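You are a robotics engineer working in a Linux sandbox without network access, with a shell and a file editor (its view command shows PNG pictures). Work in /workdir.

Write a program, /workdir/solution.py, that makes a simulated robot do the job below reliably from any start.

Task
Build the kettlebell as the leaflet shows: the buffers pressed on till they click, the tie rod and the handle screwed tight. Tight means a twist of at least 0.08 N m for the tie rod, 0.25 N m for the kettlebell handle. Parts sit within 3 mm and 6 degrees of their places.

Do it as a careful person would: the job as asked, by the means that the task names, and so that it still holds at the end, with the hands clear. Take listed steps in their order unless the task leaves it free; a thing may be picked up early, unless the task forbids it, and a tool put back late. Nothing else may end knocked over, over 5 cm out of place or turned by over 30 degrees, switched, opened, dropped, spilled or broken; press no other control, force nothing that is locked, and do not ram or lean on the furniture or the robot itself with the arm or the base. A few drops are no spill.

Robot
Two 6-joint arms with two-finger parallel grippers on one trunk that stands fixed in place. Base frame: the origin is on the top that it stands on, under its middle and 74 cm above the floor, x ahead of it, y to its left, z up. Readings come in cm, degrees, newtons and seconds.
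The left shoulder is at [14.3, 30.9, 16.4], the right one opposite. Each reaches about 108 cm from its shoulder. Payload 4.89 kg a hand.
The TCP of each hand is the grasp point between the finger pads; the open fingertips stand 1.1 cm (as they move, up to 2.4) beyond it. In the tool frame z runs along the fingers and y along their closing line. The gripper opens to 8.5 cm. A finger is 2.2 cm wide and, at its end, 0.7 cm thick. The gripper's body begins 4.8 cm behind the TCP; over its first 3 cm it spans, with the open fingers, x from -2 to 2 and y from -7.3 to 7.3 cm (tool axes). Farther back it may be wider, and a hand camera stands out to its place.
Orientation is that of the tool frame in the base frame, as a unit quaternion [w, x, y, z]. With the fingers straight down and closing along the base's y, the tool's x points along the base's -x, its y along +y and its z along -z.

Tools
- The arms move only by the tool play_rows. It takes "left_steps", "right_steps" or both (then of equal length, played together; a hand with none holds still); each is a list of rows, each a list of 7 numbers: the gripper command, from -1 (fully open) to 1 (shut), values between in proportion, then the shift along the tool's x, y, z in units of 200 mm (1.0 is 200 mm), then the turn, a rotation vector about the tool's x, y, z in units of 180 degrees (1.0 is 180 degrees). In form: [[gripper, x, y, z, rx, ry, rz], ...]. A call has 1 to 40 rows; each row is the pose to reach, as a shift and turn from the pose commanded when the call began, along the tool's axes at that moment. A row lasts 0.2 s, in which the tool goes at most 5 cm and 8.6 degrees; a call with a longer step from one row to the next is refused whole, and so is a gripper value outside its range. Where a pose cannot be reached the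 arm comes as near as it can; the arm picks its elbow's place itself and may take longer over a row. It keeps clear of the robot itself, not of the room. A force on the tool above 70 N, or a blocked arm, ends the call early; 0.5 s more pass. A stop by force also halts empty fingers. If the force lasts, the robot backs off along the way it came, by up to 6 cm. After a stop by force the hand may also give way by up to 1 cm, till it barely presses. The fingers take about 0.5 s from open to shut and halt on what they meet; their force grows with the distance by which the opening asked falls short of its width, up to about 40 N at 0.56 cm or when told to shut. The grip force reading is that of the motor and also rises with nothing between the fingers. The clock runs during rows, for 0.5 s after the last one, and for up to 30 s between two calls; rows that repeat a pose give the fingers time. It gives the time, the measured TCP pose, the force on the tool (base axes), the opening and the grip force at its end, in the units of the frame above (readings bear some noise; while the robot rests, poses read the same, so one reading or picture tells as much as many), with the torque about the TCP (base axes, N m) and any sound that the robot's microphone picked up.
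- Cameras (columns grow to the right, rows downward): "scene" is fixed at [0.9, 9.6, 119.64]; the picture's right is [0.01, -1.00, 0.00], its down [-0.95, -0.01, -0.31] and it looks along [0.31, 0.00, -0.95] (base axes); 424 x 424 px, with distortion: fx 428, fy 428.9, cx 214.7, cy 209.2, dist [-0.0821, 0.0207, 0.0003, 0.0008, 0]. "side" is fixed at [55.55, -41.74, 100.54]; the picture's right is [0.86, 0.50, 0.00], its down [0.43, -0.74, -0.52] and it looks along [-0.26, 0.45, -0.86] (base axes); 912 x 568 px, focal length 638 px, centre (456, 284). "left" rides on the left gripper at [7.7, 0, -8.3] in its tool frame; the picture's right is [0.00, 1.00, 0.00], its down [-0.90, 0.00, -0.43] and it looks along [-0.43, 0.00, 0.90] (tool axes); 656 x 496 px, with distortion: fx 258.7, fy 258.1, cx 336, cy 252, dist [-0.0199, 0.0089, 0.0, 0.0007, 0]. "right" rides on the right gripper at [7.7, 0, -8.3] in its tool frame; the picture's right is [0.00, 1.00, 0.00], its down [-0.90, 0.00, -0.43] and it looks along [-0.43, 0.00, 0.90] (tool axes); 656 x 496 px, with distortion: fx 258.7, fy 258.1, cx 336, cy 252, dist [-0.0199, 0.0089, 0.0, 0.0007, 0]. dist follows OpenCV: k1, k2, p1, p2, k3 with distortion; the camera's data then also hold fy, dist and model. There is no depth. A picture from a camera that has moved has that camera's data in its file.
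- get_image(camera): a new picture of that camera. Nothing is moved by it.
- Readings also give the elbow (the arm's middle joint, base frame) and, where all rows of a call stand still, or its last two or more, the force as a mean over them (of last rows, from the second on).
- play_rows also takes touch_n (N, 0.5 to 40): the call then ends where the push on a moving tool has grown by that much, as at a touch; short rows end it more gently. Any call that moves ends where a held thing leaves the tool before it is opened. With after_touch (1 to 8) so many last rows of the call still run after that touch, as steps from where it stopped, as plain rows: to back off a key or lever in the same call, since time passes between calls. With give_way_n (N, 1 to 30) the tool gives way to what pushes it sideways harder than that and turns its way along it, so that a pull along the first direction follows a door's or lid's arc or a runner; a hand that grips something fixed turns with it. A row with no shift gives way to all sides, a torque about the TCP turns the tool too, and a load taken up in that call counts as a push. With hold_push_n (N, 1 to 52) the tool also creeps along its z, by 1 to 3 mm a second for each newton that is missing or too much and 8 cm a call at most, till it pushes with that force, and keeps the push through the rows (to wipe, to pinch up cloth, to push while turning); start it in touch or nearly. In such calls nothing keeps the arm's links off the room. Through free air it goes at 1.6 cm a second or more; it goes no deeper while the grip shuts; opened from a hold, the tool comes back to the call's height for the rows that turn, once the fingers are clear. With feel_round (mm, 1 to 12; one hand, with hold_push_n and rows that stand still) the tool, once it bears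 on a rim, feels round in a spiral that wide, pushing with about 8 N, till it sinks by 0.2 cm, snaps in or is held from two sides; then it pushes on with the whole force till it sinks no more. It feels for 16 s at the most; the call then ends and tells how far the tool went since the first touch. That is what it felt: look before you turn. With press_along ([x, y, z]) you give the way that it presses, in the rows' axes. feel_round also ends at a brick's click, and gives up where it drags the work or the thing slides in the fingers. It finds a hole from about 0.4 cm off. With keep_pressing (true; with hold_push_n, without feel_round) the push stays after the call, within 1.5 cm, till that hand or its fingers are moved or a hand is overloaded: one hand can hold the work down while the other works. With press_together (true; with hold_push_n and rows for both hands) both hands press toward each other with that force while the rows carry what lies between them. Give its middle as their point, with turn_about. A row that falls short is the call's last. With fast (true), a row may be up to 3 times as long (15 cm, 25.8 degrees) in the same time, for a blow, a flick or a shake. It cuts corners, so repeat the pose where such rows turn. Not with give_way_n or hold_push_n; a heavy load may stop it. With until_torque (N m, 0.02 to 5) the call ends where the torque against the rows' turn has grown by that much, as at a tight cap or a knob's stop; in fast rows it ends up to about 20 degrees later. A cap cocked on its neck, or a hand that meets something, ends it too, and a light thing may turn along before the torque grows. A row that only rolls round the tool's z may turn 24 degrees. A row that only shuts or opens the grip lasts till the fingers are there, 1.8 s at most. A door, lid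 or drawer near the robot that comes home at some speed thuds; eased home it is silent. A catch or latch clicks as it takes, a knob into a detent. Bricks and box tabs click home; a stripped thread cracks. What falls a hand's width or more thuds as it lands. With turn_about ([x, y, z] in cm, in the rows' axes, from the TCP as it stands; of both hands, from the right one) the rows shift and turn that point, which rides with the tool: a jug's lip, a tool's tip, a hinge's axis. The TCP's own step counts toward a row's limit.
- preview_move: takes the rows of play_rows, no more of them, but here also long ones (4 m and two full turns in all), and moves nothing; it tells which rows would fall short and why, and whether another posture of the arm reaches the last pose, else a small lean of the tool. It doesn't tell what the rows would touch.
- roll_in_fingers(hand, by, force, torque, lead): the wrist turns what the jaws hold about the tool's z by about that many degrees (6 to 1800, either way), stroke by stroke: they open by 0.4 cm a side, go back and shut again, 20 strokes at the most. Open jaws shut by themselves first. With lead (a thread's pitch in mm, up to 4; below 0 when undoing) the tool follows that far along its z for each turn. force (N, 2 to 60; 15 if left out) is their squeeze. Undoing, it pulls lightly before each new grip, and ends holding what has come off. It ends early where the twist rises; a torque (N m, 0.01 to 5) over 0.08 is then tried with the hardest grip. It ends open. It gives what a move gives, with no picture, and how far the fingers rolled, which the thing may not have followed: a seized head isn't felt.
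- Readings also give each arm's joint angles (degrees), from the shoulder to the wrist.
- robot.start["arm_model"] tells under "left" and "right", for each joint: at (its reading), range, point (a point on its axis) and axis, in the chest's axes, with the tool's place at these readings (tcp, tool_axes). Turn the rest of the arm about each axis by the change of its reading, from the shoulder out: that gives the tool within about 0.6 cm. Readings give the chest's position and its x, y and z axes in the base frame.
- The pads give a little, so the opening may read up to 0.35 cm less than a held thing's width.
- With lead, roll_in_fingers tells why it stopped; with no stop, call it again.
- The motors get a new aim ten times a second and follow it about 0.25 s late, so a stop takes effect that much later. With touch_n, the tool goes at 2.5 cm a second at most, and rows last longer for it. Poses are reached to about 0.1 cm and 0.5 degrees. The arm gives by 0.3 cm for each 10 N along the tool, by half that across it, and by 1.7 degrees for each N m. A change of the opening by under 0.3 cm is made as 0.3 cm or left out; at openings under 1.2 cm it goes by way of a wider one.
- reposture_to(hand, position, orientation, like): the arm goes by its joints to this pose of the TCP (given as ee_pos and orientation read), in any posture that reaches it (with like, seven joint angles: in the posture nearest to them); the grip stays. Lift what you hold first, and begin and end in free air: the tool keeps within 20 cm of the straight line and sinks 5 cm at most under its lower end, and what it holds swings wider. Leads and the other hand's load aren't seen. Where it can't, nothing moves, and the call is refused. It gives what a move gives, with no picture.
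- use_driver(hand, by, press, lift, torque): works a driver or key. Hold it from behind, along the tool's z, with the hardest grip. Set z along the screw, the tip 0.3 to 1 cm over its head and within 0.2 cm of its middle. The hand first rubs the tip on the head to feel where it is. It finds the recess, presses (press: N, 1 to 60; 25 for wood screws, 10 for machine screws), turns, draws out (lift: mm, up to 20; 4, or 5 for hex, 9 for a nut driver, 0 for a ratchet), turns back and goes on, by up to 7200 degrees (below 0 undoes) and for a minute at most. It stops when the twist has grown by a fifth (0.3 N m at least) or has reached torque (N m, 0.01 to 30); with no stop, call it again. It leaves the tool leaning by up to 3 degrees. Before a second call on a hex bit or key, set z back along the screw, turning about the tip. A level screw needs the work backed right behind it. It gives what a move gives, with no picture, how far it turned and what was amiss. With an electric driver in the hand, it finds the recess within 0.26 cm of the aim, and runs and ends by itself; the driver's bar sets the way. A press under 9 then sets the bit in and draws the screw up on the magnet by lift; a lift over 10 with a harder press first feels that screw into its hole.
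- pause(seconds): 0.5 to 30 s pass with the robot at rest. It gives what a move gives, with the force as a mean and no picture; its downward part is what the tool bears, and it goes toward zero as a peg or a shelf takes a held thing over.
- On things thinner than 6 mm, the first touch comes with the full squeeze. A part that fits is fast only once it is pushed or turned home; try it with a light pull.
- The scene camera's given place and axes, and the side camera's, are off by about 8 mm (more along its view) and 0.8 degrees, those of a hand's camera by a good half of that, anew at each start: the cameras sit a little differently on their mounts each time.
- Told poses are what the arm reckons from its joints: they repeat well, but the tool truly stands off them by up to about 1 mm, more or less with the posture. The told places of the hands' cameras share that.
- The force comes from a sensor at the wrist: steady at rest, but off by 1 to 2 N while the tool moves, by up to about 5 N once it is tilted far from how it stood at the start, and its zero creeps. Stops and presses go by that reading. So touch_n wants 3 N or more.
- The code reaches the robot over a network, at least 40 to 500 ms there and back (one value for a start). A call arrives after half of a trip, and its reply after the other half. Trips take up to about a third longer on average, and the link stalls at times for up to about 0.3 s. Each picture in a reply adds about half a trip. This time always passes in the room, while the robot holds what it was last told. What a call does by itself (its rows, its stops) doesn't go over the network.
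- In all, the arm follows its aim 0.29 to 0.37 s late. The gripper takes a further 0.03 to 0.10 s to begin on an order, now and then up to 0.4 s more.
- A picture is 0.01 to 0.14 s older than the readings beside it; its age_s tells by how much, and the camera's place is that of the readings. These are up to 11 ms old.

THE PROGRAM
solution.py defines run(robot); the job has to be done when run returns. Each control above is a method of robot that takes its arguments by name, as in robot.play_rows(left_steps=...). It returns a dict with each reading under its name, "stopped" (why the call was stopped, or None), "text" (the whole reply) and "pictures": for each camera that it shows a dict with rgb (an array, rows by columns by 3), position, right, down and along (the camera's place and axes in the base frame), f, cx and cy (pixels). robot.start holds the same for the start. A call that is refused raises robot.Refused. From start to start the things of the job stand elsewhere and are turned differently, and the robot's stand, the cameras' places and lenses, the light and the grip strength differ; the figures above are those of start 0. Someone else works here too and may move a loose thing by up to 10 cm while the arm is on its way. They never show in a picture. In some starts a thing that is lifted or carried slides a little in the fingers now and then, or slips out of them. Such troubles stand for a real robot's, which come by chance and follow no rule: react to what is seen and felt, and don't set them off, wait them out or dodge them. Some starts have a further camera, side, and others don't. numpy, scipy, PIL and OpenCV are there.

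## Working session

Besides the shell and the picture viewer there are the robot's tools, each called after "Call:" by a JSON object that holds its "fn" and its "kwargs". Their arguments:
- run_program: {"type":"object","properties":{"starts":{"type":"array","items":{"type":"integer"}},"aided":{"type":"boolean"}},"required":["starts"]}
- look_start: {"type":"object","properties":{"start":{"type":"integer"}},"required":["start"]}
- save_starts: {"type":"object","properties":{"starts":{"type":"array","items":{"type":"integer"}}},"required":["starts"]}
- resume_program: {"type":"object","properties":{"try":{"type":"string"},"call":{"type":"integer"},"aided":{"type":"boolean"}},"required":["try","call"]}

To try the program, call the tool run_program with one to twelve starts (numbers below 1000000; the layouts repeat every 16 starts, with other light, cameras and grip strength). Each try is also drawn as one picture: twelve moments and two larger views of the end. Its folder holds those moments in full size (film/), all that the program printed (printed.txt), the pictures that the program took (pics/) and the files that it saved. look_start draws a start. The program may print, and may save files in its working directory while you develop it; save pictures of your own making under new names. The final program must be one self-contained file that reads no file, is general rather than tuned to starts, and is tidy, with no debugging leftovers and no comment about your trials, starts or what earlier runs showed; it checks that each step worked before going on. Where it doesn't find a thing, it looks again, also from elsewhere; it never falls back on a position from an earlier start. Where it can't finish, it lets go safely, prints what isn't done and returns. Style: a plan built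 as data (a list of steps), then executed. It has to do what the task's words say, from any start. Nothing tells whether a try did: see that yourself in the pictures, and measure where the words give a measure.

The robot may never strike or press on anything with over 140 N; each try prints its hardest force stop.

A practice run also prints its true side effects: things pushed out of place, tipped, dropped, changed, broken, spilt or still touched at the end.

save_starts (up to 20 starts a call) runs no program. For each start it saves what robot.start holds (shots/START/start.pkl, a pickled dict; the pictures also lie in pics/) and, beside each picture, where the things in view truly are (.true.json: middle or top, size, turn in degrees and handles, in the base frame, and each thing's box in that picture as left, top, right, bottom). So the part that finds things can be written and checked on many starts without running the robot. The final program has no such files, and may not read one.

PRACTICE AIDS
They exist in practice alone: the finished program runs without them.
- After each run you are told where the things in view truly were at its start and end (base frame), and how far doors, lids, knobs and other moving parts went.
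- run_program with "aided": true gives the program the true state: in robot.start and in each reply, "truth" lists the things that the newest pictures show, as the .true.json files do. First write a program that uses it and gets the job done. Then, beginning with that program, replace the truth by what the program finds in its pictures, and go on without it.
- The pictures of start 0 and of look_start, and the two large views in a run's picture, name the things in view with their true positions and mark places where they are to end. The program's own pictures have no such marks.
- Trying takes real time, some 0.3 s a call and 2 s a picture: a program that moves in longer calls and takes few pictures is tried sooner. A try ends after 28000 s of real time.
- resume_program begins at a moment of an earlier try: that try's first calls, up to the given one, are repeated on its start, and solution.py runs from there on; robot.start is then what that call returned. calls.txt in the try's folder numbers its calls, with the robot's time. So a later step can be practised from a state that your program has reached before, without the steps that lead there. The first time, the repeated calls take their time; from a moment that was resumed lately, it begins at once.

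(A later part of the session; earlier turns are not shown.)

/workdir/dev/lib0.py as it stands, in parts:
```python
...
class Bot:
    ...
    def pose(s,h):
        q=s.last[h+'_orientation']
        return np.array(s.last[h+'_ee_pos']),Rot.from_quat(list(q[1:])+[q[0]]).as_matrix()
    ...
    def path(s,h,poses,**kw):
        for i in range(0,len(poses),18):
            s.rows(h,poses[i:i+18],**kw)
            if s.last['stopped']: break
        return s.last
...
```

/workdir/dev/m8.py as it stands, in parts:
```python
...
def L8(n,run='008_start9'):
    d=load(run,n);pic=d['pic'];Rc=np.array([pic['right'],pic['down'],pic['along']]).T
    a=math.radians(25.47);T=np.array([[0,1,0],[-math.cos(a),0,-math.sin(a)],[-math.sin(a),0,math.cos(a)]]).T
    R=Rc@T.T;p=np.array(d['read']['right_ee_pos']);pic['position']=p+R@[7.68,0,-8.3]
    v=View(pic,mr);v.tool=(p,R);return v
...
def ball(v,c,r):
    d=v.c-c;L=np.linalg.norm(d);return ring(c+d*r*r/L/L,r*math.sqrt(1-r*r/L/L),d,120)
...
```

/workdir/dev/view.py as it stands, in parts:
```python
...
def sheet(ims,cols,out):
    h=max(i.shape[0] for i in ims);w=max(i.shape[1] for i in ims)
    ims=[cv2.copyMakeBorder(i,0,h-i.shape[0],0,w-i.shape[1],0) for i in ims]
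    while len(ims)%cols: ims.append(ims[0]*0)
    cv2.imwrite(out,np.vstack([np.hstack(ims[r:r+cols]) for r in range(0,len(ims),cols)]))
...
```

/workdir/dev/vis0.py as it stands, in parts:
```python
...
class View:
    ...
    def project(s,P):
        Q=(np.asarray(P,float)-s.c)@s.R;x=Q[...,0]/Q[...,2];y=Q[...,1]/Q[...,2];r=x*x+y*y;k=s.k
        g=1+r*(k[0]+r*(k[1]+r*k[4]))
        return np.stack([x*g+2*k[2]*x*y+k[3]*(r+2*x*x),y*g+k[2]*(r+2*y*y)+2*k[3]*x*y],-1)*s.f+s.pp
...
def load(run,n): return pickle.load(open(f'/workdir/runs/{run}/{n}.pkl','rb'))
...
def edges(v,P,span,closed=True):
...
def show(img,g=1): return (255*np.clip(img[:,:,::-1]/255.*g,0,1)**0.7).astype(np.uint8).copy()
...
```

View /workdir/dev/sides.png

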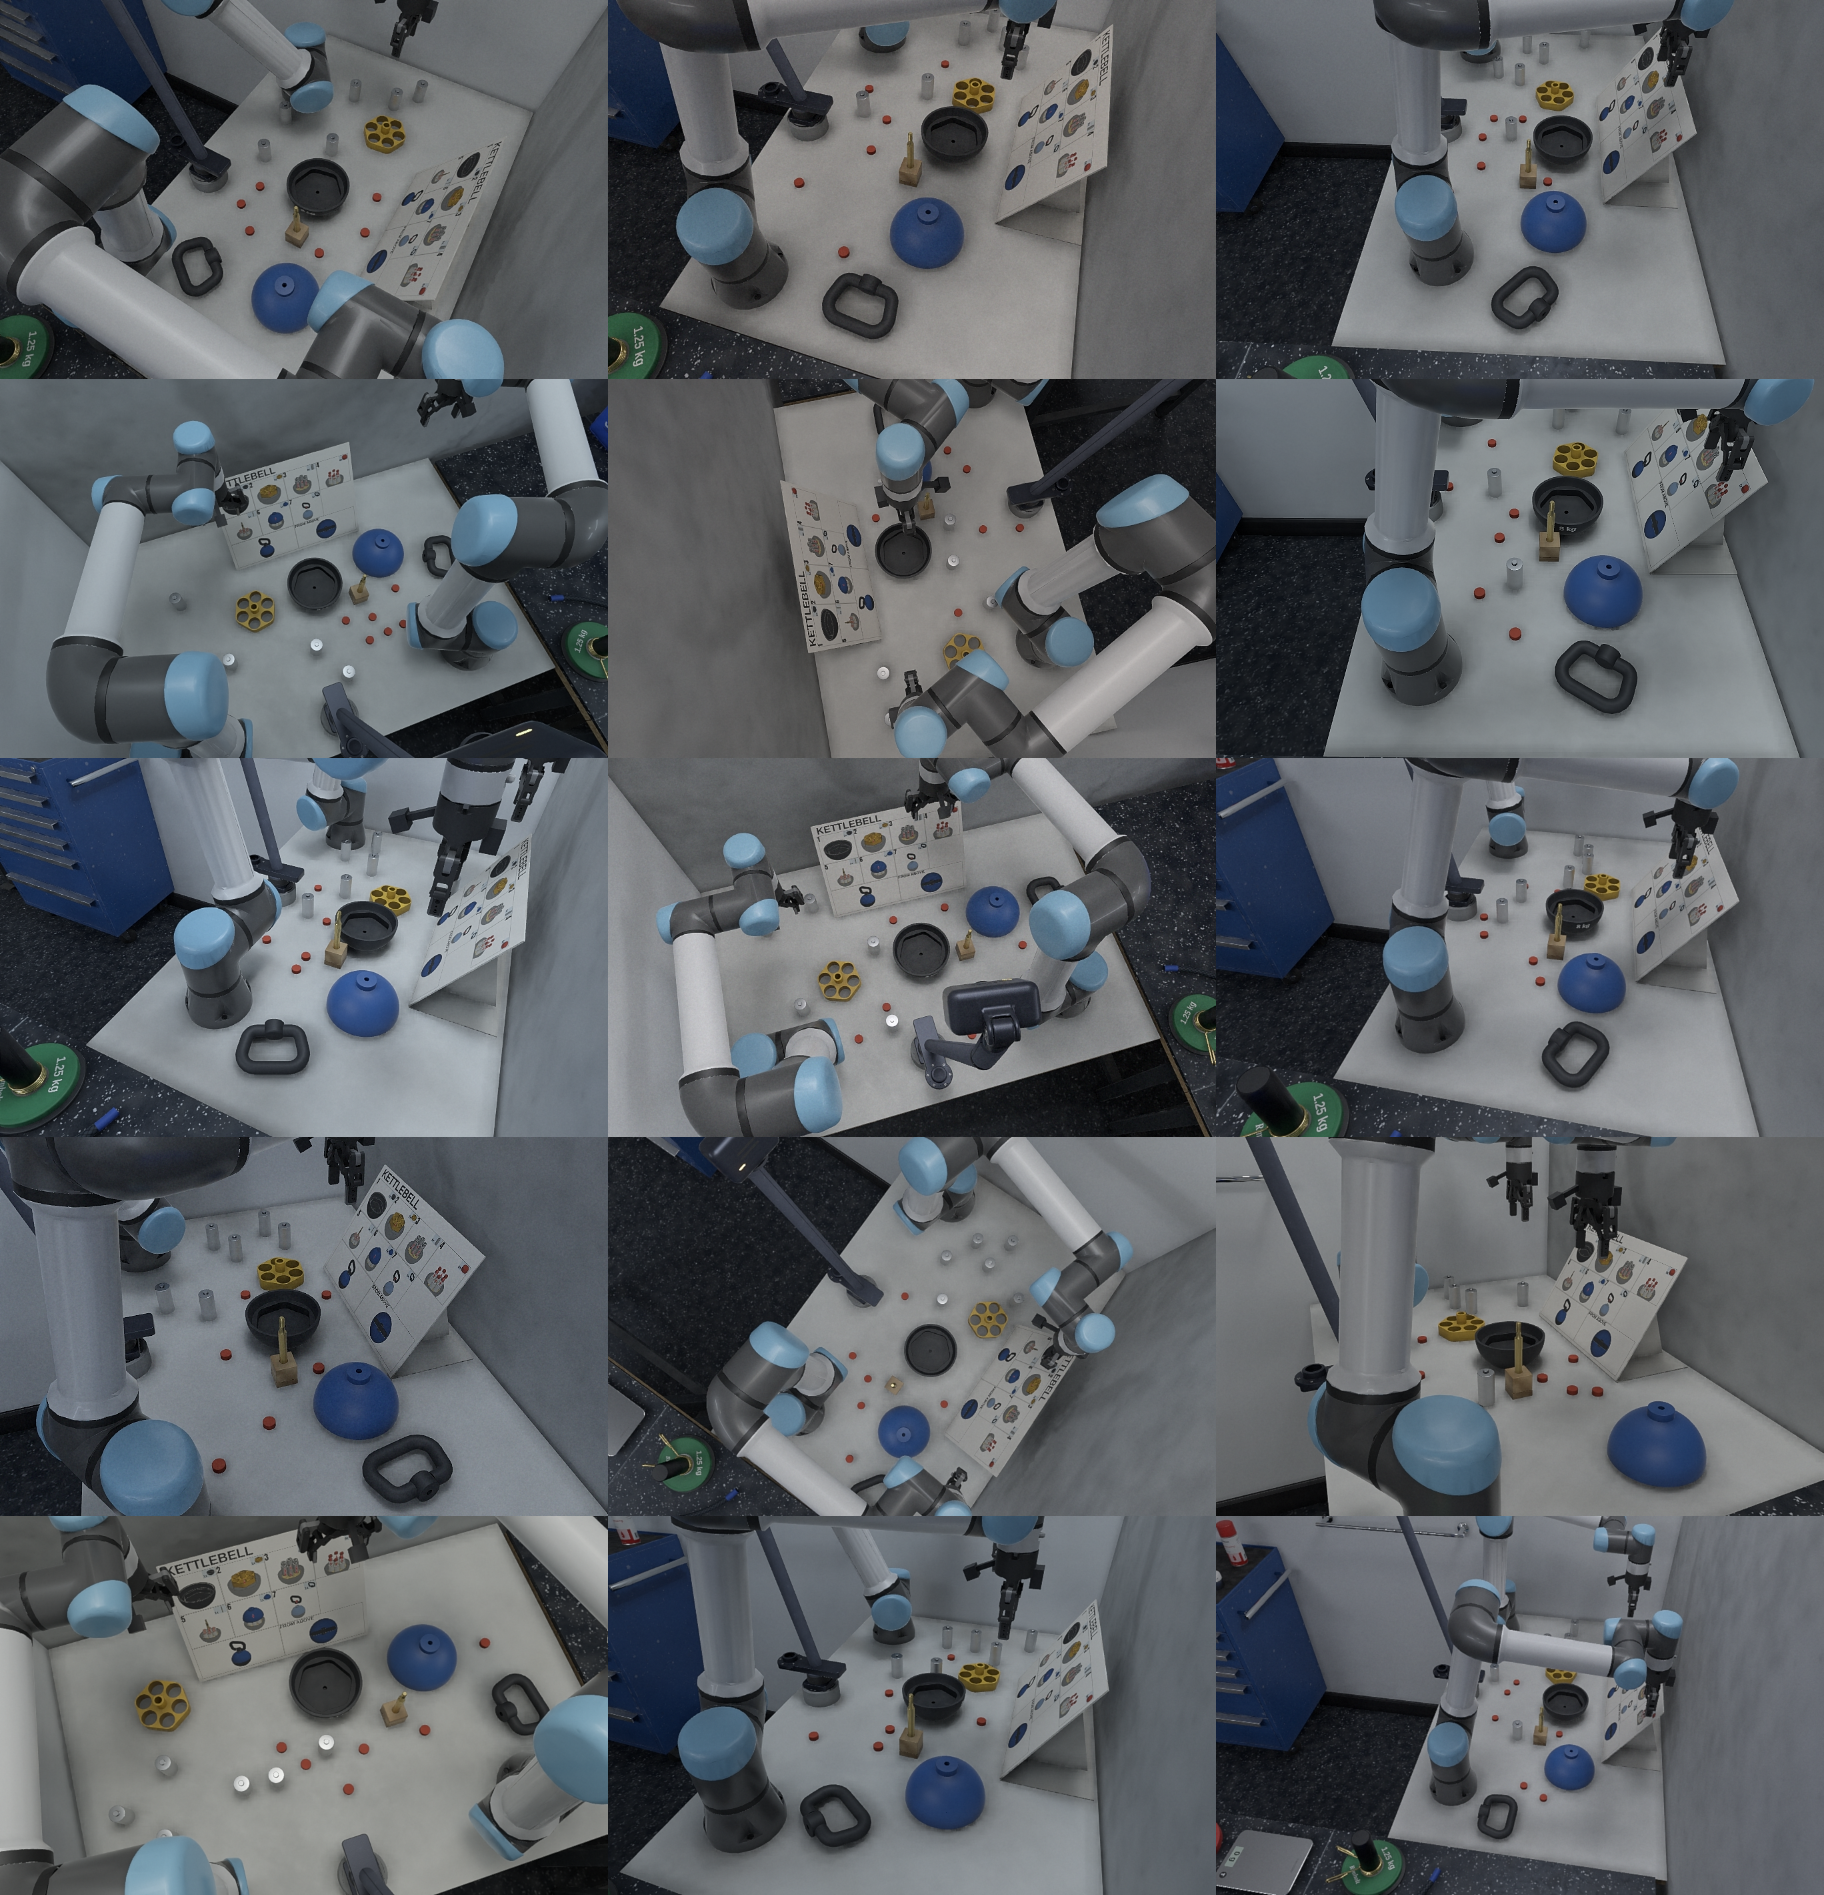

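```bash
mkdir -p /workdir/src; cd /workdir; cat > src/p1.py <<'E'
"""Builds the kettlebell of the leaflet with two arms and their hand cameras.

Lengths are in cm, angles in degrees, forces in N and torques in N m; places
are in the robot's base frame. A part's own frame has its origin in the middle
of its foot and its z along its axis. The job itself is PLAN, at the end.
"""
import itertools
import math
from dataclasses import dataclass

import cv2
import numpy as np
from scipy import ndimage
from scipy.optimize import least_squares
from scipy.spatial.transform import Rotation

HANDS = ("left", "right")
OTHER = {"left": "right", "right": "left"}
X, Y, Z = np.eye(3)


class Setback(Exception):
    """An attempt failed in a way that allows another one."""


class Stuck(Exception):
    """The job cannot go on."""


# ---------------------------------------------------------------- geometry

def turn(vector):
    """The matrix of a rotation vector."""
    return Rotation.from_rotvec(np.radians(vector)).as_matrix()


def turn_vector(matrix):
    return np.degrees(Rotation.from_matrix(matrix).as_rotvec())


def about(axis, angles):
    """The matrices of turns about axis 0, 1 or 2, for any array of angles."""
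    a = np.radians(angles)
    i, j = (axis + 1) % 3, (axis + 2) % 3
    m = np.zeros(np.shape(a) + (3, 3))
    m[..., axis, axis] = 1
    m[..., i, i] = m[..., j, j] = np.cos(a)
    m[..., j, i], m[..., i, j] = np.sin(a), -np.sin(a)
    return m


def length(v):
    return np.sqrt(np.sum(np.square(v), axis=-1))


def unit(v):
    return v / (length(v)[..., None] + 1e-9)


def heading(angle):
    """Level unit vectors at these angles from the x axis."""
    return about(2, angle)[..., 0]


def bearing(v):
    return math.degrees(math.atan2(v[1], v[0]))


def wrap(angle, period=360):
    return (angle + period / 2) % period - period / 2


class Pose:
    """A place p and an orientation R; `@` chains poses or maps points."""

    def __init__(self, p=(0, 0, 0), R=np.eye(3)):
        self.p, self.R = np.array(p, float), R

    def __matmul__(self, other):
        if isinstance(other, Pose):
            return Pose(self @ other.p, self.R @ other.R)
        return np.asarray(other) @ self.R.T + self.p

    def inverse(self):
        return Pose(-self.p @ self.R, self.R.T)

    def shifted(self, by):
        return Pose(self.p + by, self.R)

    def raised(self, by):
        return self.shifted(by * Z)

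    def toward(self, other, share):
        spin = turn_vector(self.R.T @ other.R)
        return Pose(self.p + share * (other.p - self.p), self.R @ turn(share * spin))

    def gap(self, other):
        """The distance and the angle to another pose."""
        return length(self.p - other.p), length(turn_vector(self.R.T @ other.R))

    @property
    def yaw(self):
        return bearing(self.R[:, 0])

    @property
    def lean(self):
        """The angle of its z axis from straight up."""
        return math.degrees(math.acos(np.clip(self.R[2, 2], -1, 1)))


def upright(p, yaw=0):
    return Pose(p, about(2, yaw))


def downward(p, yaw=0, tilt=0):
    """A tool pose with the fingers down; a tilt swings them toward the camera's side."""
    return Pose(p, about(2, yaw) @ np.diag([-1., 1, -1]) @ about(1, tilt))


# ---------------------------------------------------------------- the arms

SHOULDER = np.array([6, -42, 16.4])  # of the right arm; the left one is its mirror image
UPPER_ARM, FOREARM, WRIST_SIDE, WRIST_AHEAD, WRIST_TO_TCP = 42.5, 39.2, 13.4, 10, 24.2
TOOL_AT_ZERO = np.array([[-1., 0, 0], [0, 0, 1], [0, 1, 0]])
MIRROR = {"left": np.array([1., -1, 1]), "right": np.ones(3)}
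JOINT_RANGE = np.array([[-165, -90, 10, -60, 15, -170], [165, 108, 161, 268, 165, 170]])
FULL_OPENING = 8.5


def joints_for(hand, pose):
    """The joint angles that reach a tool pose with the elbow up, or None."""
    m = MIRROR[hand]
    R = pose.R * np.outer(m, m)
    wrist = pose.p * m - WRIST_TO_TCP * R[:, 2] - SHOULDER
    reach = math.hypot(wrist[0], wrist[1])
    if reach < WRIST_SIDE + 2:
        return None
    q1 = bearing(wrist) - math.degrees(math.asin(WRIST_SIDE / reach))
    R = about(2, -q1) @ R
    q5 = math.degrees(math.acos(np.clip(R[1, 2], -1, 1)))
    pitch = math.atan2(-R[0, 2], -R[2, 2])
    out = math.sqrt(reach ** 2 - WRIST_SIDE ** 2) - WRIST_AHEAD * math.cos(pitch)
    up = wrist[2] + WRIST_AHEAD * math.sin(pitch)
    bend = (out ** 2 + up ** 2 - UPPER_ARM ** 2 - FOREARM ** 2) / (2 * UPPER_ARM * FOREARM)
    if abs(bend) > 1:
        return None
    q3 = math.acos(bend)
    q2 = math.atan2(out, up) - math.atan2(FOREARM * math.sin(q3), UPPER_ARM + FOREARM * bend)
    q4 = wrap(math.degrees(q2 + q3 - pitch) - 104) + 104
    roll = (about(1, math.degrees(pitch)) @ about(0, -q5)).T @ R @ TOOL_AT_ZERO.T
    q6 = math.degrees(math.atan2(roll[0, 2], roll[0, 0]))
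    q = np.array([q1, math.degrees(q2), math.degrees(q3), q4, q5, q6])
    return q if np.all((q > JOINT_RANGE[0]) & (q < JOINT_RANGE[1])) else None


def link_frames(hand, q):
    """Places (n, 5, 3) and axes (n, 5, 3, 3) of the four links and the tool, for n postures."""
    q = np.atleast_2d(q)
    A = about(2, q[:, 0])
    B = A @ about(1, q[:, 1])
    C = B @ about(1, q[:, 2])
    D = C @ about(1, -q[:, 3])
    E = D @ about(0, -q[:, 4]) @ about(1, q[:, 5]) @ TOOL_AT_ZERO
    shoulder = np.tile(SHOULDER, (len(q), 1))
    elbow = shoulder + UPPER_ARM * B[..., 2]
    wrist = elbow + FOREARM * C[..., 2] + WRIST_SIDE * A[..., 1]
    tcp = wrist + WRIST_AHEAD * D[..., 0] + WRIST_TO_TCP * E[..., 2]
    m = MIRROR[hand]
    return (np.stack([shoulder, shoulder, elbow, wrist, tcp], 1) * m,
            np.stack([A, B, C, D, E * m], 1) * m[:, None])


def tool_poses(hand, q):
    places, axes = link_frames(hand, q)
    return [Pose(p, R) for p, R in zip(places[:, 4], axes[:, 4])]


def fingertip(opening):
    """How far the fingertips stand beyond the TCP."""
    return math.sqrt(5.715 ** 2 - (opening / 2 - 0.49) ** 2) - 3.29


# ---------------------------------------------------------------- collision model

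def beads(*rods):
    """Balls (x, y, z, radius) strung along each rod (one end, other end, radius)."""
    balls = []
    for a, b, r in rods:
        count = math.ceil(length(np.subtract(a, b)) / r) + 1
        balls += [[*p, r] for p in np.linspace(a, b, count)]
    return np.array(balls)


LINKS = (
    beads(((0, 0, -16), (0, 0, -13), 7.7), ((0, 0, -9), (0, 0, 2.5), 6.5)),
    beads(((0, 7, 0), (0, 16, 0), 6.5), ((0, 13.8, 6), (0, 13.8, 37), 5.2),
          ((0, 1, 42.5), (0, 16, 42.5), 6.5)),
    beads(((0, 0.7, 6), (0, 0.7, 35), 4.3), ((0, -1.5, 39.2), (0, 9, 39.2), 4.6)),
    beads(((-2, 0, 0), (6, 0, 0), 4.6)),
)
PALM = beads(((0, 0, -26.5), (0, 0, -9.5), 4.5),
             ((8, -1.2, -9.8), (8, 1.2, -9.8), 2.4), ((5, 0, -12), (5, 0, -12), 2.6),
             ((-5.5, -1.5, -10), (-5.5, 1.5, -10), 3))
MAST = beads(((0, 0, 0), (0, 0, 3), 5.3), ((-12, -1.2, 8.5), (5.5, -1.2, 8.5), 2.7),
             ((-12, 1.2, 8.5), (5.5, 1.2, 8.5), 2.7), ((0, 0, 11), (-19, 0, 85), 3.2),
             ((-15, -6, 95), (-15, 6, 95), 13))


def finger_balls(opening):
    """The balls of both fingers in the tool frame, down to the pads' lowest edges."""
    tip, y = fingertip(opening), opening / 2
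    knuckle = 4.2 + 0.2 * opening
    rods = [((x, y + 0.3, tip - 0.5), (x, y + 0.3, tip - 1.5), 0.55) for x in (-0.7, 0, 0.7)]
    rods += [((x, y + 0.5, tip - 2.3), (x, y + 0.7, tip - 3.2), 0.85) for x in (-0.5, 0.5)]
    rods += [((0, y + 1.1, tip - 4.6), (0, knuckle, -6.6), 1.9)]
    one = beads(*rods)
    return np.vstack([one, one * [1, -1, 1, 1]])


def arm_balls(hand, q, on_tool):
    """The balls (n, m, 4) of an arm's links and of what rides on its tool, for n postures."""
    places, axes = link_frames(hand, q)
    groups = []
    for k, balls in enumerate((*LINKS, on_tool)):
        centres = places[:, None, k] + balls[:, :3] @ axes[:, k].transpose(0, 2, 1)
        groups.append(np.dstack([centres, np.broadcast_to(balls[:, 3], centres.shape[:2])]))
    return np.concatenate(groups, axis=1).astype(np.float32)
E
cat > dev/c1.py <<'E'
import sys;sys.path.insert(0,'/workdir/dev')
from m8 import L8,load,View,show,overlay,sheet,pickle
exec(open('/workdir/src/p1.py').read())
def Q(r,h): return np.array(r[h+'_joint angles'])[[0,1,3,4,5,6]]
def draw(v,B,zoom=1.4,g=1.5):
    im=cv2.resize(show(v.rgb,g),None,fx=zoom,fy=zoom,interpolation=cv2.INTER_CUBIC)
    for b in B:
        d=v.c-b[:3];L=length(d)
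        if (b[:3]-v.c)@v.R[:,2]<b[3]+2: continue
        from m8 import ball
        P,_=ball(v,b[:3].astype(float),b[3]);Qc=(P-v.c)@v.R
        if (np.hypot(Qc[:,0],Qc[:,1])/Qc[:,2]).max()>2.2 or Qc[:,2].min()<0: continue
        cv2.polylines(im,[((v.project(P)+.5)*zoom).astype(np.int32)],True,(0,255,0),1)
    return im
def balls(r,h): return arm_balls(h,Q(r,h),np.vstack([PALM,finger_balls(r[h+'_width'])]))[0]
if __name__=='__main__':
    ims=[]
    for n in('i0','i1','i3','g4'):
        r=load('010_start9',n)['read'];v=L8(n,'010_start9');ims.append(draw(v,balls(r,'left')))
    sheet(ims,2,'/workdir/dev/a.png')
    ims=[]
    for s in(3,6,7,13):
        r=pickle.load(open(f'shots/{s}/start.pkl','rb'));v=View(r['pictures']['side'])
        ims.append(draw(v,np.vstack([balls(r,'left'),balls(r,'right'),MAST]),1.))
        for h in HANDS:
            T=tool_poses(h,Q(r,h))[0];print(T.p,r[h+'_ee_pos'],joints_for(h,T)-Q(r,h))
    sheet(ims,2,'/workdir/dev/b.png')
E
python3 dev/c1.py
```

```text
[54.474 13.566 27.817] [54.46, 13.5, 27.87] [-0.  0. -0.  0.  0. -0.]
[ 59.864 -50.453  34.658] [59.84, -50.41, 34.64] [0. 0. 0. 0. 0. 0.]
[55.499  8.1   35.335] [55.48, 8.09, 35.3] [ 0.  0. -0. -0.  0.  0.]
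[ 46.048 -32.053  36.362] [46.06, -32.01, 36.34] [-0.  0.  0.  0.  0. -0.]
[37.684 28.876 28.115] [37.7, 28.88, 28.15] [0. 0. 0. 0. 0. 0.]
[ 53.762 -15.573  32.139] [53.77, -15.6, 32.18] [ 0. -0.  0.  0.  0.  0.]
[39.747 39.62  28.877] [39.75, 39.59, 28.87] [-0. -0.  0. -0.  0. -0.]
[47.434 -2.042 29.493] [47.4, -2.07, 29.45] [ 0.  0. -0.  0.  0.  0.]
```

View /workdir/dev/a.png

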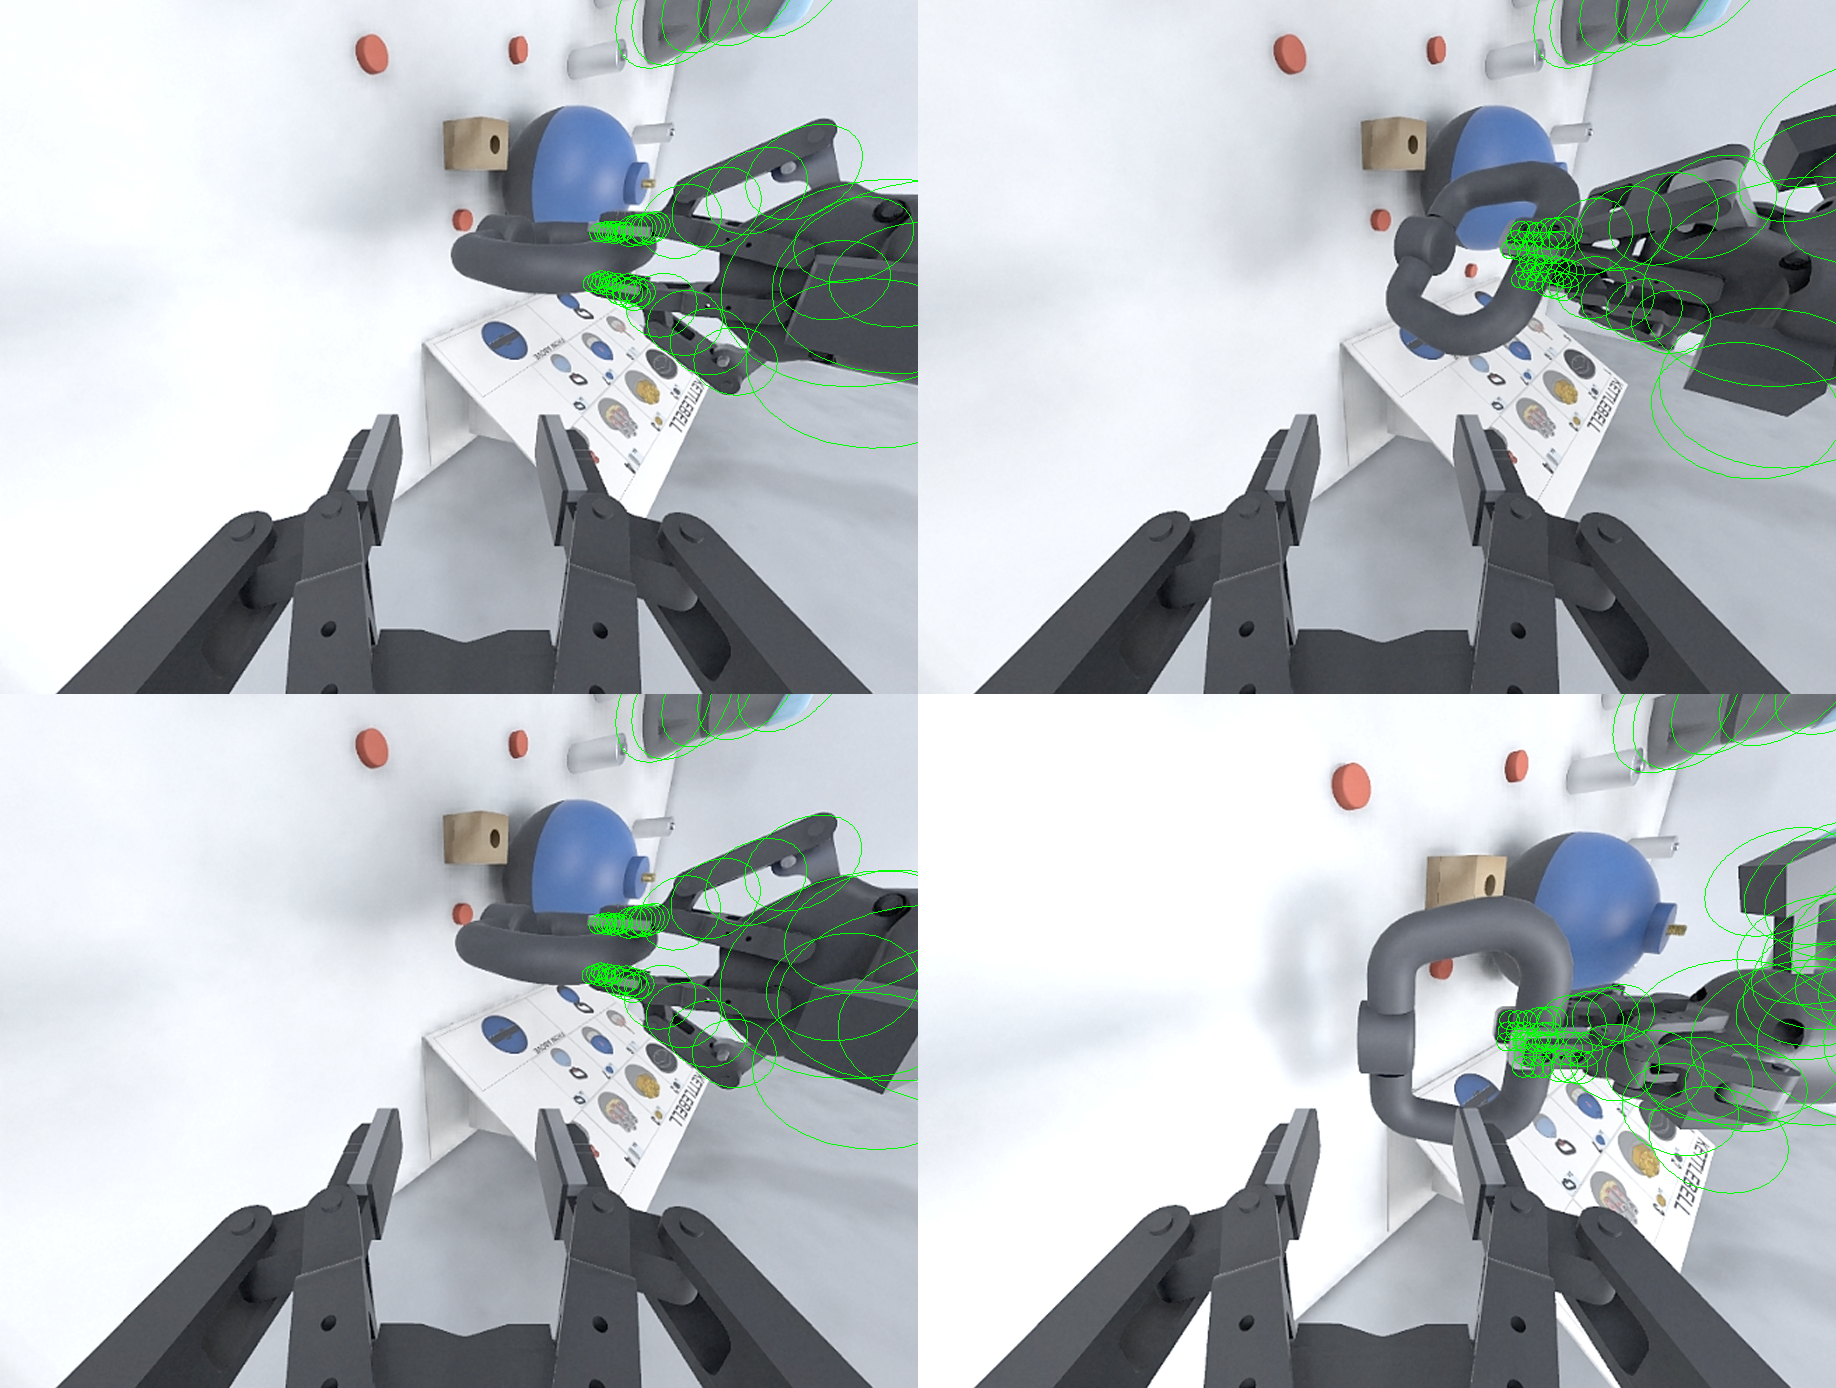

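View /workdir/dev/b.png

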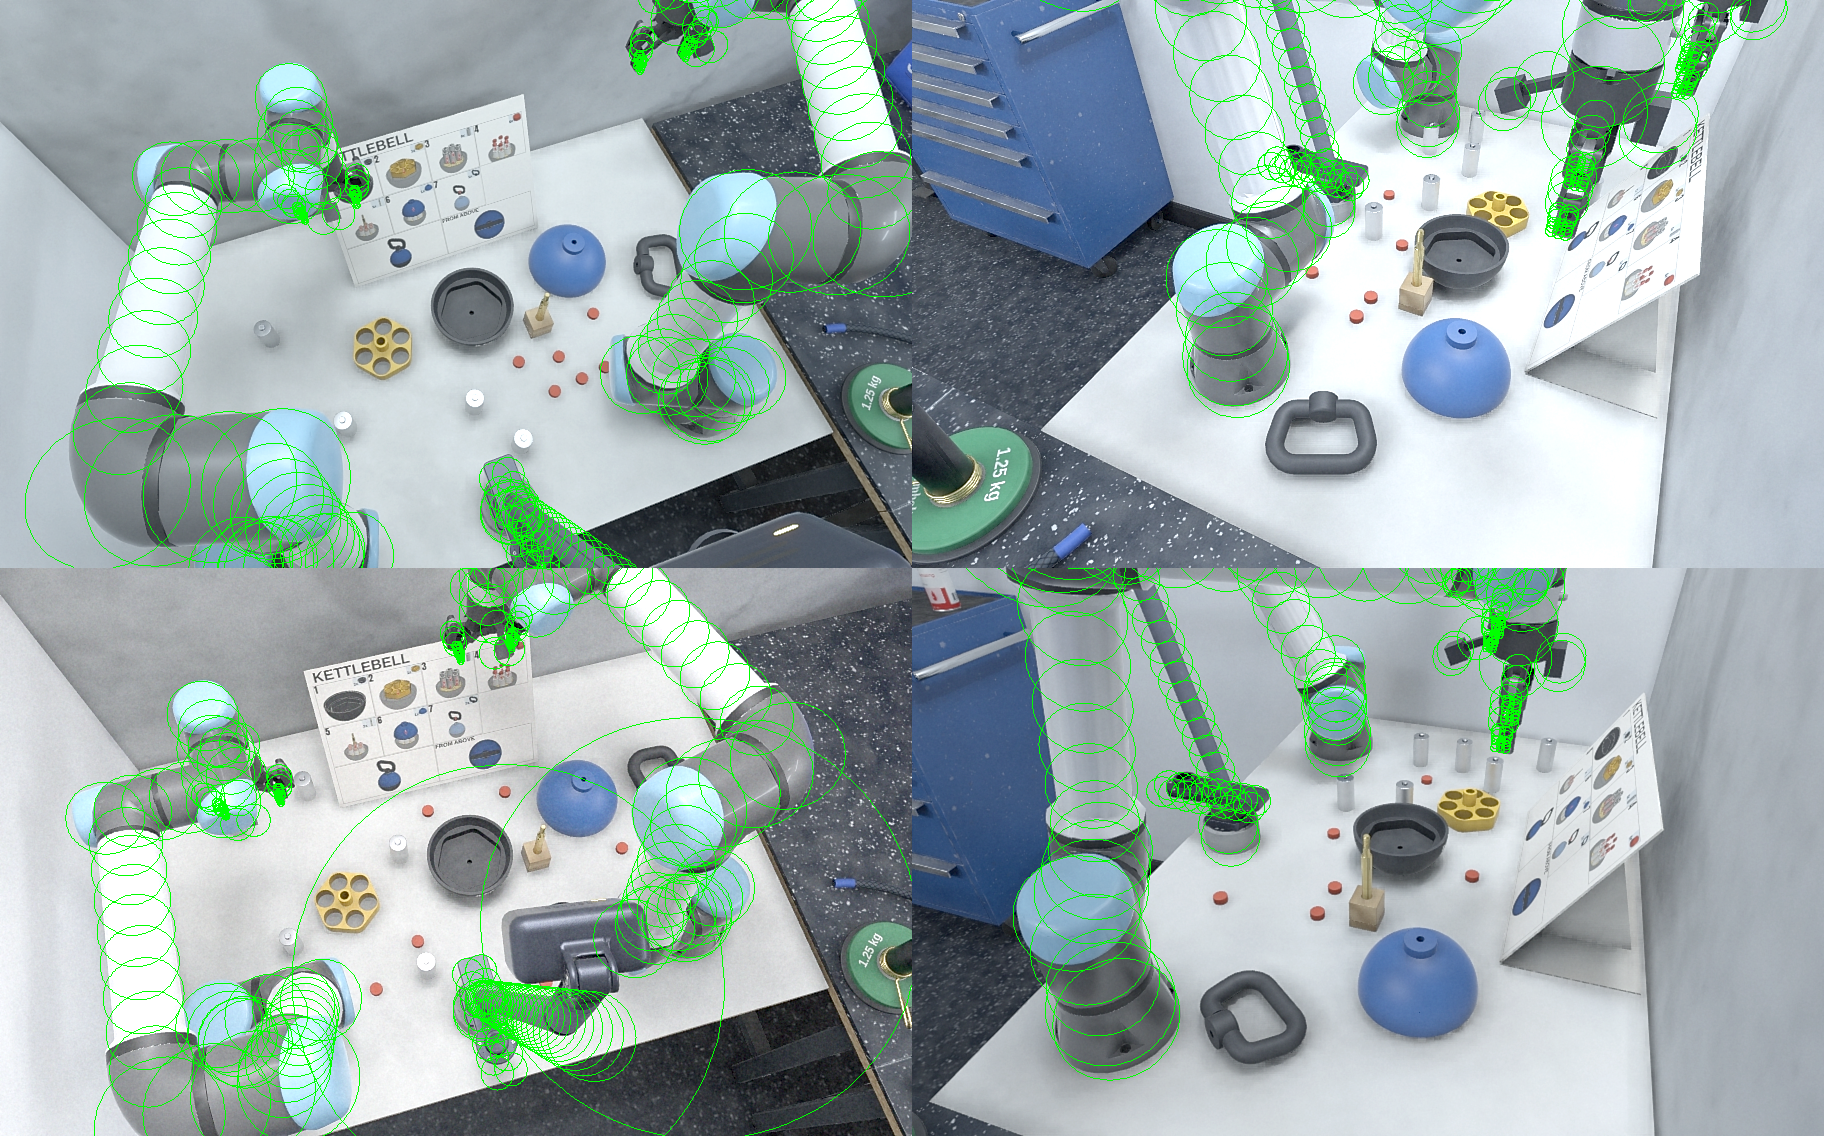

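```bash
cd /workdir; python3 - <<'E'
s=open('src/p1.py').read()
s=s.replace("""((0, 0, 11), (-19, 0, 85), 3.2),
             ((-15, -6, 95), (-15, 6, 95), 13))""","""((0, 0, 11), (-15, 0, 70), 3.2),
             ((-15, 0, 72), (-6, 0, 92), 6), ((0, -5, 100), (0, 5, 100), 13))""")
s=s.replace("""    knuckle = 4.2 + 0.2 * opening
""","")
s=s.replace("((0, y + 1.1, tip - 4.6), (0, knuckle, -6.6), 1.9)","((0, y + 1.2, tip - 4.9), (0, 5 + 0.1 * opening, -6.6), 1.9)")
s=s.replace("from scipy.optimize import least_squares\n","from scipy.optimize import least_squares\nfrom scipy.spatial.distance import cdist\n")
s+='''

def ball_gaps(a, b):
    """For each set of balls in a (n, m, 4), its least gap to the balls b (k, 4)."""
    flat = a.reshape(-1, 4)
    gaps = (cdist(flat[:, :3], b[:, :3]) - b[:, 3]).min(axis=1) - flat[:, 3]
    return gaps.reshape(a.shape[:2]).min(axis=1)


def post_gaps(a, posts):
    """The same against upright posts (x, y, radius, top) that stand on the table."""
    flat = a.reshape(-1, 4)
    side = cdist(flat[:, :2], posts[:, :2]) - posts[:, 2]
    over = flat[:, 2:3] - posts[:, 3]
    gaps = np.hypot(side.clip(0), over.clip(0)) + np.maximum(side, over).clip(max=0)
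    return (gaps.min(axis=1) - flat[:, 3]).reshape(a.shape[:2]).min(axis=1)


@dataclass
class Room:
    """The bounds of the work place. They are drawn tight until the cameras have seen them."""
    wall: float = 54.0           # y of the wall on the left
    edge: float = -48.0          # y of the table's right edge; another bench follows it
    leaflet_x: float = 45.0      # the foot of the leaflet, which leans toward the front wall
    leaflet_y: tuple = (-28.0, 33.0)

    def gaps(self, balls):
        x, y, z, r = np.moveaxis(balls, -1, 0)
        leaflet = np.max([0.86 * (self.leaflet_x - x) + 0.51 * z, z - 26.5,
                          self.leaflet_y[0] - y, y - self.leaflet_y[1]], axis=0)
        bench = np.maximum(y - self.edge + 8, z - 30)
        nearest = np.min([leaflet, bench, self.wall - y, self.leaflet_x + 20.5 - x], axis=0)
        return (nearest - r).min(axis=-1)
'''
open('src/p1.py','w').write(s)
E
cat > src/p3.py <<'E'


# ---------------------------------------------------------------- driving the arms

ROW_SHIFT, ROW_TURN, ROWS_PER_CALL = 4.5, 8.0, 20
POSE_NOISE = np.diag([0.04] * 3 + [math.radians(0.22)] * 3) ** 2


class Arms:
    """Plays poses as rows. Rows count from the commanded pose, which no reading tells,
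    so a Kalman filter keeps track of it (the aim)."""

    def __init__(self, robot):
        self.robot, self.reading = robot, robot.start
        self.aim, self.doubt = {}, {}
        self.grip = {hand: 1 - 2 * min(self.opening(hand) / FULL_OPENING, 1) for hand in HANDS}
        for hand in HANDS:
            self.reset_aim(hand)

    def pose(self, hand):
        w, *xyz = self.reading[hand + "_orientation"]
        return Pose(self.reading[hand + "_ee_pos"], Rotation.from_quat([*xyz, w]).as_matrix())

    def joints(self, hand):
        return np.delete(self.reading[hand + "_joint angles"], 2)

    def opening(self, hand):
        return self.reading[hand + "_width"]

    def force(self, hand):
        return np.array(self.reading[hand + "_force"])

    def torque(self, hand):
        return np.array(self.reading[hand + "_torque"])

    def heard(self, *words):
        lines = [line for line in self.reading["text"].splitlines() if line.startswith("heard")]
        return any(word in line for line in lines for word in words)

    def reset_aim(self, hand):
        self.aim[hand], self.doubt[hand] = self.pose(hand), 2 * POSE_NOISE

    def advance_aim(self, hand, target, free):
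        carry = np.eye(6)
        carry[:3, 3:] = np.cross(np.eye(3), target.p - self.aim[hand].p).T
        doubt = carry @ self.doubt[hand] @ carry.T + 0.02 * POSE_NOISE
        if free:
            seen = self.pose(hand)
            miss = np.r_[seen.p - target.p, np.radians(turn_vector(seen.R @ target.R.T))]
            gain = doubt @ np.linalg.inv(doubt + POSE_NOISE)
            fix, doubt = gain @ miss, doubt - gain @ doubt
            target = Pose(target.p + fix[:3], turn(np.degrees(fix[3:])) @ target.R)
        self.aim[hand], self.doubt[hand] = target, doubt

    def play(self, hand, poses, free=True, **options):
        """One call; `free` says that the tool touches nothing. Returns why it stopped, or None."""
        start = self.aim[hand]
        rows = [[self.grip[hand], *(step.p / 20).tolist(), *(turn_vector(step.R) / 180).tolist()]
                for step in (start.inverse() @ pose for pose in poses)]
        self.reading = self.robot.play_rows(**{hand + "_steps": rows}, **options)
        stopped = self.reading["stopped"]
        distance, angle = self.pose(hand).gap(poses[-1])
        if stopped and "row's line" in stopped:
            way = poses[-1].p - start.p
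            share = (self.pose(hand).p - start.p) @ way / max(way @ way, 1e-6)
            self.advance_aim(hand, start.toward(poses[-1], share), free=False)
        elif stopped or "hold_push_n" in options or "give_way_n" in options:
            self.reset_aim(hand)
        elif free and (distance > 0.8 or angle > 2.5):
            self.reset_aim(hand)
            return "the arm fell short"
        else:
            self.advance_aim(hand, poses[-1], free)
        return stopped

    def follow(self, hand, poses, **options):
        calls = math.ceil(len(poses) / ROWS_PER_CALL)
        for k in range(calls):
            stopped = self.play(hand, poses[k * len(poses) // calls:(k + 1) * len(poses) // calls],
                                **options)
            if stopped:
                return stopped
        return None

    def line(self, hand, target, step=ROW_SHIFT, **options):
        distance, angle = self.aim[hand].gap(target)
        count = max(1, math.ceil(max(distance / step, angle / ROW_TURN)))
        poses = [self.aim[hand].toward(target, k / count) for k in range(1, count + 1)]
        return self.follow(hand, poses + [target], **options)

    def jaws(self, hand, opening):
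        """Opens the fingers to this width; 0 grips."""
        self.grip[hand] = 1 - 2 * opening / FULL_OPENING
        self.play(hand, [self.aim[hand]] * 2, free=False)


def joint_line(a, b, step=4):
    return np.linspace(a, b, max(2, math.ceil(np.abs(b - a).max() / step) + 1))


def refuges():
    """Postures in which an idle arm can wait, with its hand high."""
    shapes = ((-35, 115, 80), (-15, 95, 80), (5, 75, 80), (25, 55, 80), (0, 50, 50), (10, 25, 125))
    return np.array([[q1, q2, q3, q4, 90, 0] for q1 in range(-75, 121, 15) for q2, q3, q4 in shapes], float)


class Mover:
    """Finds and plays free paths, and has the other arm make way."""
    ARM_GAP, ROOM_GAP, THING_GAP = 1.5, 1.0, 2.0

    def __init__(self, arms, room, posts):
        self.arms, self.room, self.posts = arms, room, posts
        self.load = {hand: np.zeros((0, 4)) for hand in HANDS}
        self.refuges = refuges()

    def balls(self, hand, q, opening=None):
        opening = self.arms.opening(hand) if opening is None else opening
        return arm_balls(hand, q, np.vstack([PALM, finger_balls(opening), self.load[hand]]))

    def slack(self, hand, q, opening=None, ignore=(), thing_gap=THING_GAP):
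        """For n postures, the spare room (n, 3) toward the robot, the room and the things."""
        balls = self.balls(hand, q, opening)
        column, upper_arm, forearm, wrist = np.cumsum([len(link) for link in LINKS])
        own = balls[:, wrist + 2:, None] - balls[:, None, :forearm - 5] * [1, 1, 1, -1]
        fixed = np.vstack([MAST, self.balls(OTHER[hand], np.zeros(6))[0, :column]])
        robot = np.minimum((length(own[..., :3]) - own[..., 3]).min(axis=(1, 2)),
                           ball_gaps(balls[:, column:], fixed))
        moving = balls[:, column:]
        table = (moving[..., 2] - moving[..., 3]).min(axis=1)
        things = np.minimum(post_gaps(moving, self.posts(ignore)) - thing_gap, 10 * table)
        return np.c_[robot - self.ARM_GAP, self.room.gaps(moving) - self.ROOM_GAP, things]

    def paths(self, hand, a, b):
        """Joint paths from a to b: straight, then over raised or drawn-in postures."""
        ends = tool_poses(hand, np.array([a, b]))
        yield joint_line(a, b)
        for rise in (3, 7, 12, 18, 26):
            top = max(end.p[2] for end in ends) + rise - 3
            vias = [joints_for(hand, end.raised(max(0, top - end.p[2]))) for end in ends]
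            if all(via is not None for via in vias):
                middle = (vias[0] + vias[1]) / 2
                for bow in (0, 15, -15, 30, -30):
                    stops = [a, vias[0], middle + bow * np.array([0, 1, -1, 0, 0, 0]), vias[1], b]
                    yield np.vstack([joint_line(p, q)[:-1] for p, q in zip(stops, stops[1:])
                                     if np.abs(p - q).max() > 0.01] + [b])
        for via in self.refuges[np.argsort(np.abs(self.refuges - (a + b) / 2)[:, :3].sum(axis=1))]:
            via = np.r_[via[:5], (a[5] + b[5]) / 2]
            yield np.vstack([joint_line(a, via)[:-1], joint_line(via, b)])

    def route(self, hand, goal, avoid=None):
        """A free joint path to the goal, or None. No part of it is tighter than its ends."""
        start = self.arms.joints(hand)
        least = self.slack(hand, np.array([start, goal])).min(axis=0).clip(max=0) - 0.3
        for path in self.paths(hand, start, goal):
            if np.any((path < JOINT_RANGE[0] - 3) | (path > JOINT_RANGE[1] + 3)):
                continue
            if np.all(self.slack(hand, path) >= least):
                gaps = [9] if avoid is None else ball_gaps(self.balls(hand, path), avoid)
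                if min(gaps) >= min(self.ARM_GAP, gaps[0] - 0.3):
                    return path
        return None

    def hiding_places(self, hand, postures):
        """The postures of the other arm that keep out of these, nearest first."""
        other = OTHER[hand]
        here = self.arms.joints(other)
        swept = self.balls(hand, postures).reshape(-1, 4)
        swept = swept[swept[:, 3] > 1]
        places = self.refuges[self.slack(other, self.refuges).min(axis=1) > 1]
        places[:, 5] = here[5]
        places = np.vstack([here, places[np.argsort(np.abs(places - here)[:, :4].sum(axis=1))]])
        balls = self.balls(other, places)
        column = len(LINKS[0])
        gaps = ball_gaps(balls[:, column:][:, balls[0, column:, 3] > 1], swept)
        wanted = min(5, gaps.max() - 0.3)
        return places[gaps >= max(wanted, self.ARM_GAP)]

    def make_way(self, hand, postures):
        other = OTHER[hand]
        standing = self.balls(hand, self.arms.joints(hand))[0]
        for place in self.hiding_places(hand, postures)[:6]:
            if np.allclose(place, self.arms.joints(other)):
                return
            path = self.route(other, place, avoid=standing)
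            if path is not None:
                return self.drive(other, path)
        raise Setback("the other arm cannot make way")

    def drive(self, hand, path):
        fine = np.vstack([joint_line(p, q, 0.4)[1:] for p, q in zip(path, path[1:])])
        poses = tool_poses(hand, fine)
        rows, last = [], self.arms.aim[hand]
        for pose, after in zip(poses, poses[1:]):
            distance, angle = last.gap(after)
            if distance > ROW_SHIFT or angle > ROW_TURN:
                rows.append(last := pose)
        stopped = self.arms.follow(hand, rows + [poses[-1]] * 2)
        if stopped:
            raise Setback(stopped)

    def travel(self, hand, target, then=()):
        """Takes the tool to a pose; the other arm also keeps clear of the poses in `then`."""
        postures = [joints_for(hand, pose) for pose in (target, *then)]
        path = None if any(q is None for q in postures) else self.route(hand, postures[0])
        if path is None:
            raise Setback("there is no free way")
        self.make_way(hand, np.vstack([path[min(3, len(path) - 1)::2], *postures]))
        self.drive(hand, path)
E
cat > dev/s1.py <<'E'


import pickle,time
def run(robot):
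    arms=Arms(robot);room=Room()
    mover=Mover(arms,room,lambda ignore:np.array([[30,0,200,16.]]))
    def shot(h,n):
        pic=robot.get_image(camera=h)['pictures'][h]
        pickle.dump({'pic':pic,'hand':h,'read':{k:v for k,v in arms.reading.items() if k!='pictures'}},open(f'{n}.pkl','wb'))
    T=robot.start['truth'];base=[t['centre'] for t in T if t['name']=='kettlebell base']
    base=np.array(base[0] if base else [33,2,0],float)*[1,1,0]
    S={'right':[(36,-8,0),(36,-38,0),(28,-42,-90),(28,-22,90),(18,-14,0),(15,-4,-90),(18,16,60),(28,22,120)],
       'left':[(36,40,0),(32,40,70),(30,24,-90),(36,10,0),(24,18,20),(30,30,140)]}
    for h in('right','left'):
        poses=[downward((x,y,36),yaw) for x,y,yaw in S[h]]
        s=1 if h=='right' else -1
        poses+=[downward(base+heading(s*yaw)*d+z*Z,s*yaw) for yaw,d,z in((120,4,21),(60,6,30),(0,3,21),(-60,9,24),(-100,4,21),(-30,-4,28))]
        for i,P in enumerate(poses):
            t=time.process_time()
            try:
                mover.travel(h,P);shot(h,f'{h[0]}{i}')
                print(h,i,arms.reading['t'],'cpu %.2f'%(time.process_time()-t),'miss',np.round(arms.pose(h).gap(P),2),np.round(arms.aim[h].gap(P),2),arms.joints(h),arms.joints(OTHER[h]))
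            except Setback as e: print(h,i,'FAILED',e,joints_for(h,P))
E
cat src/p1.py src/p3.py dev/s1.py > solution.py; python3 -c "import ast;ast.parse(open('solution.py').read())"
```

```text
(no output)
```

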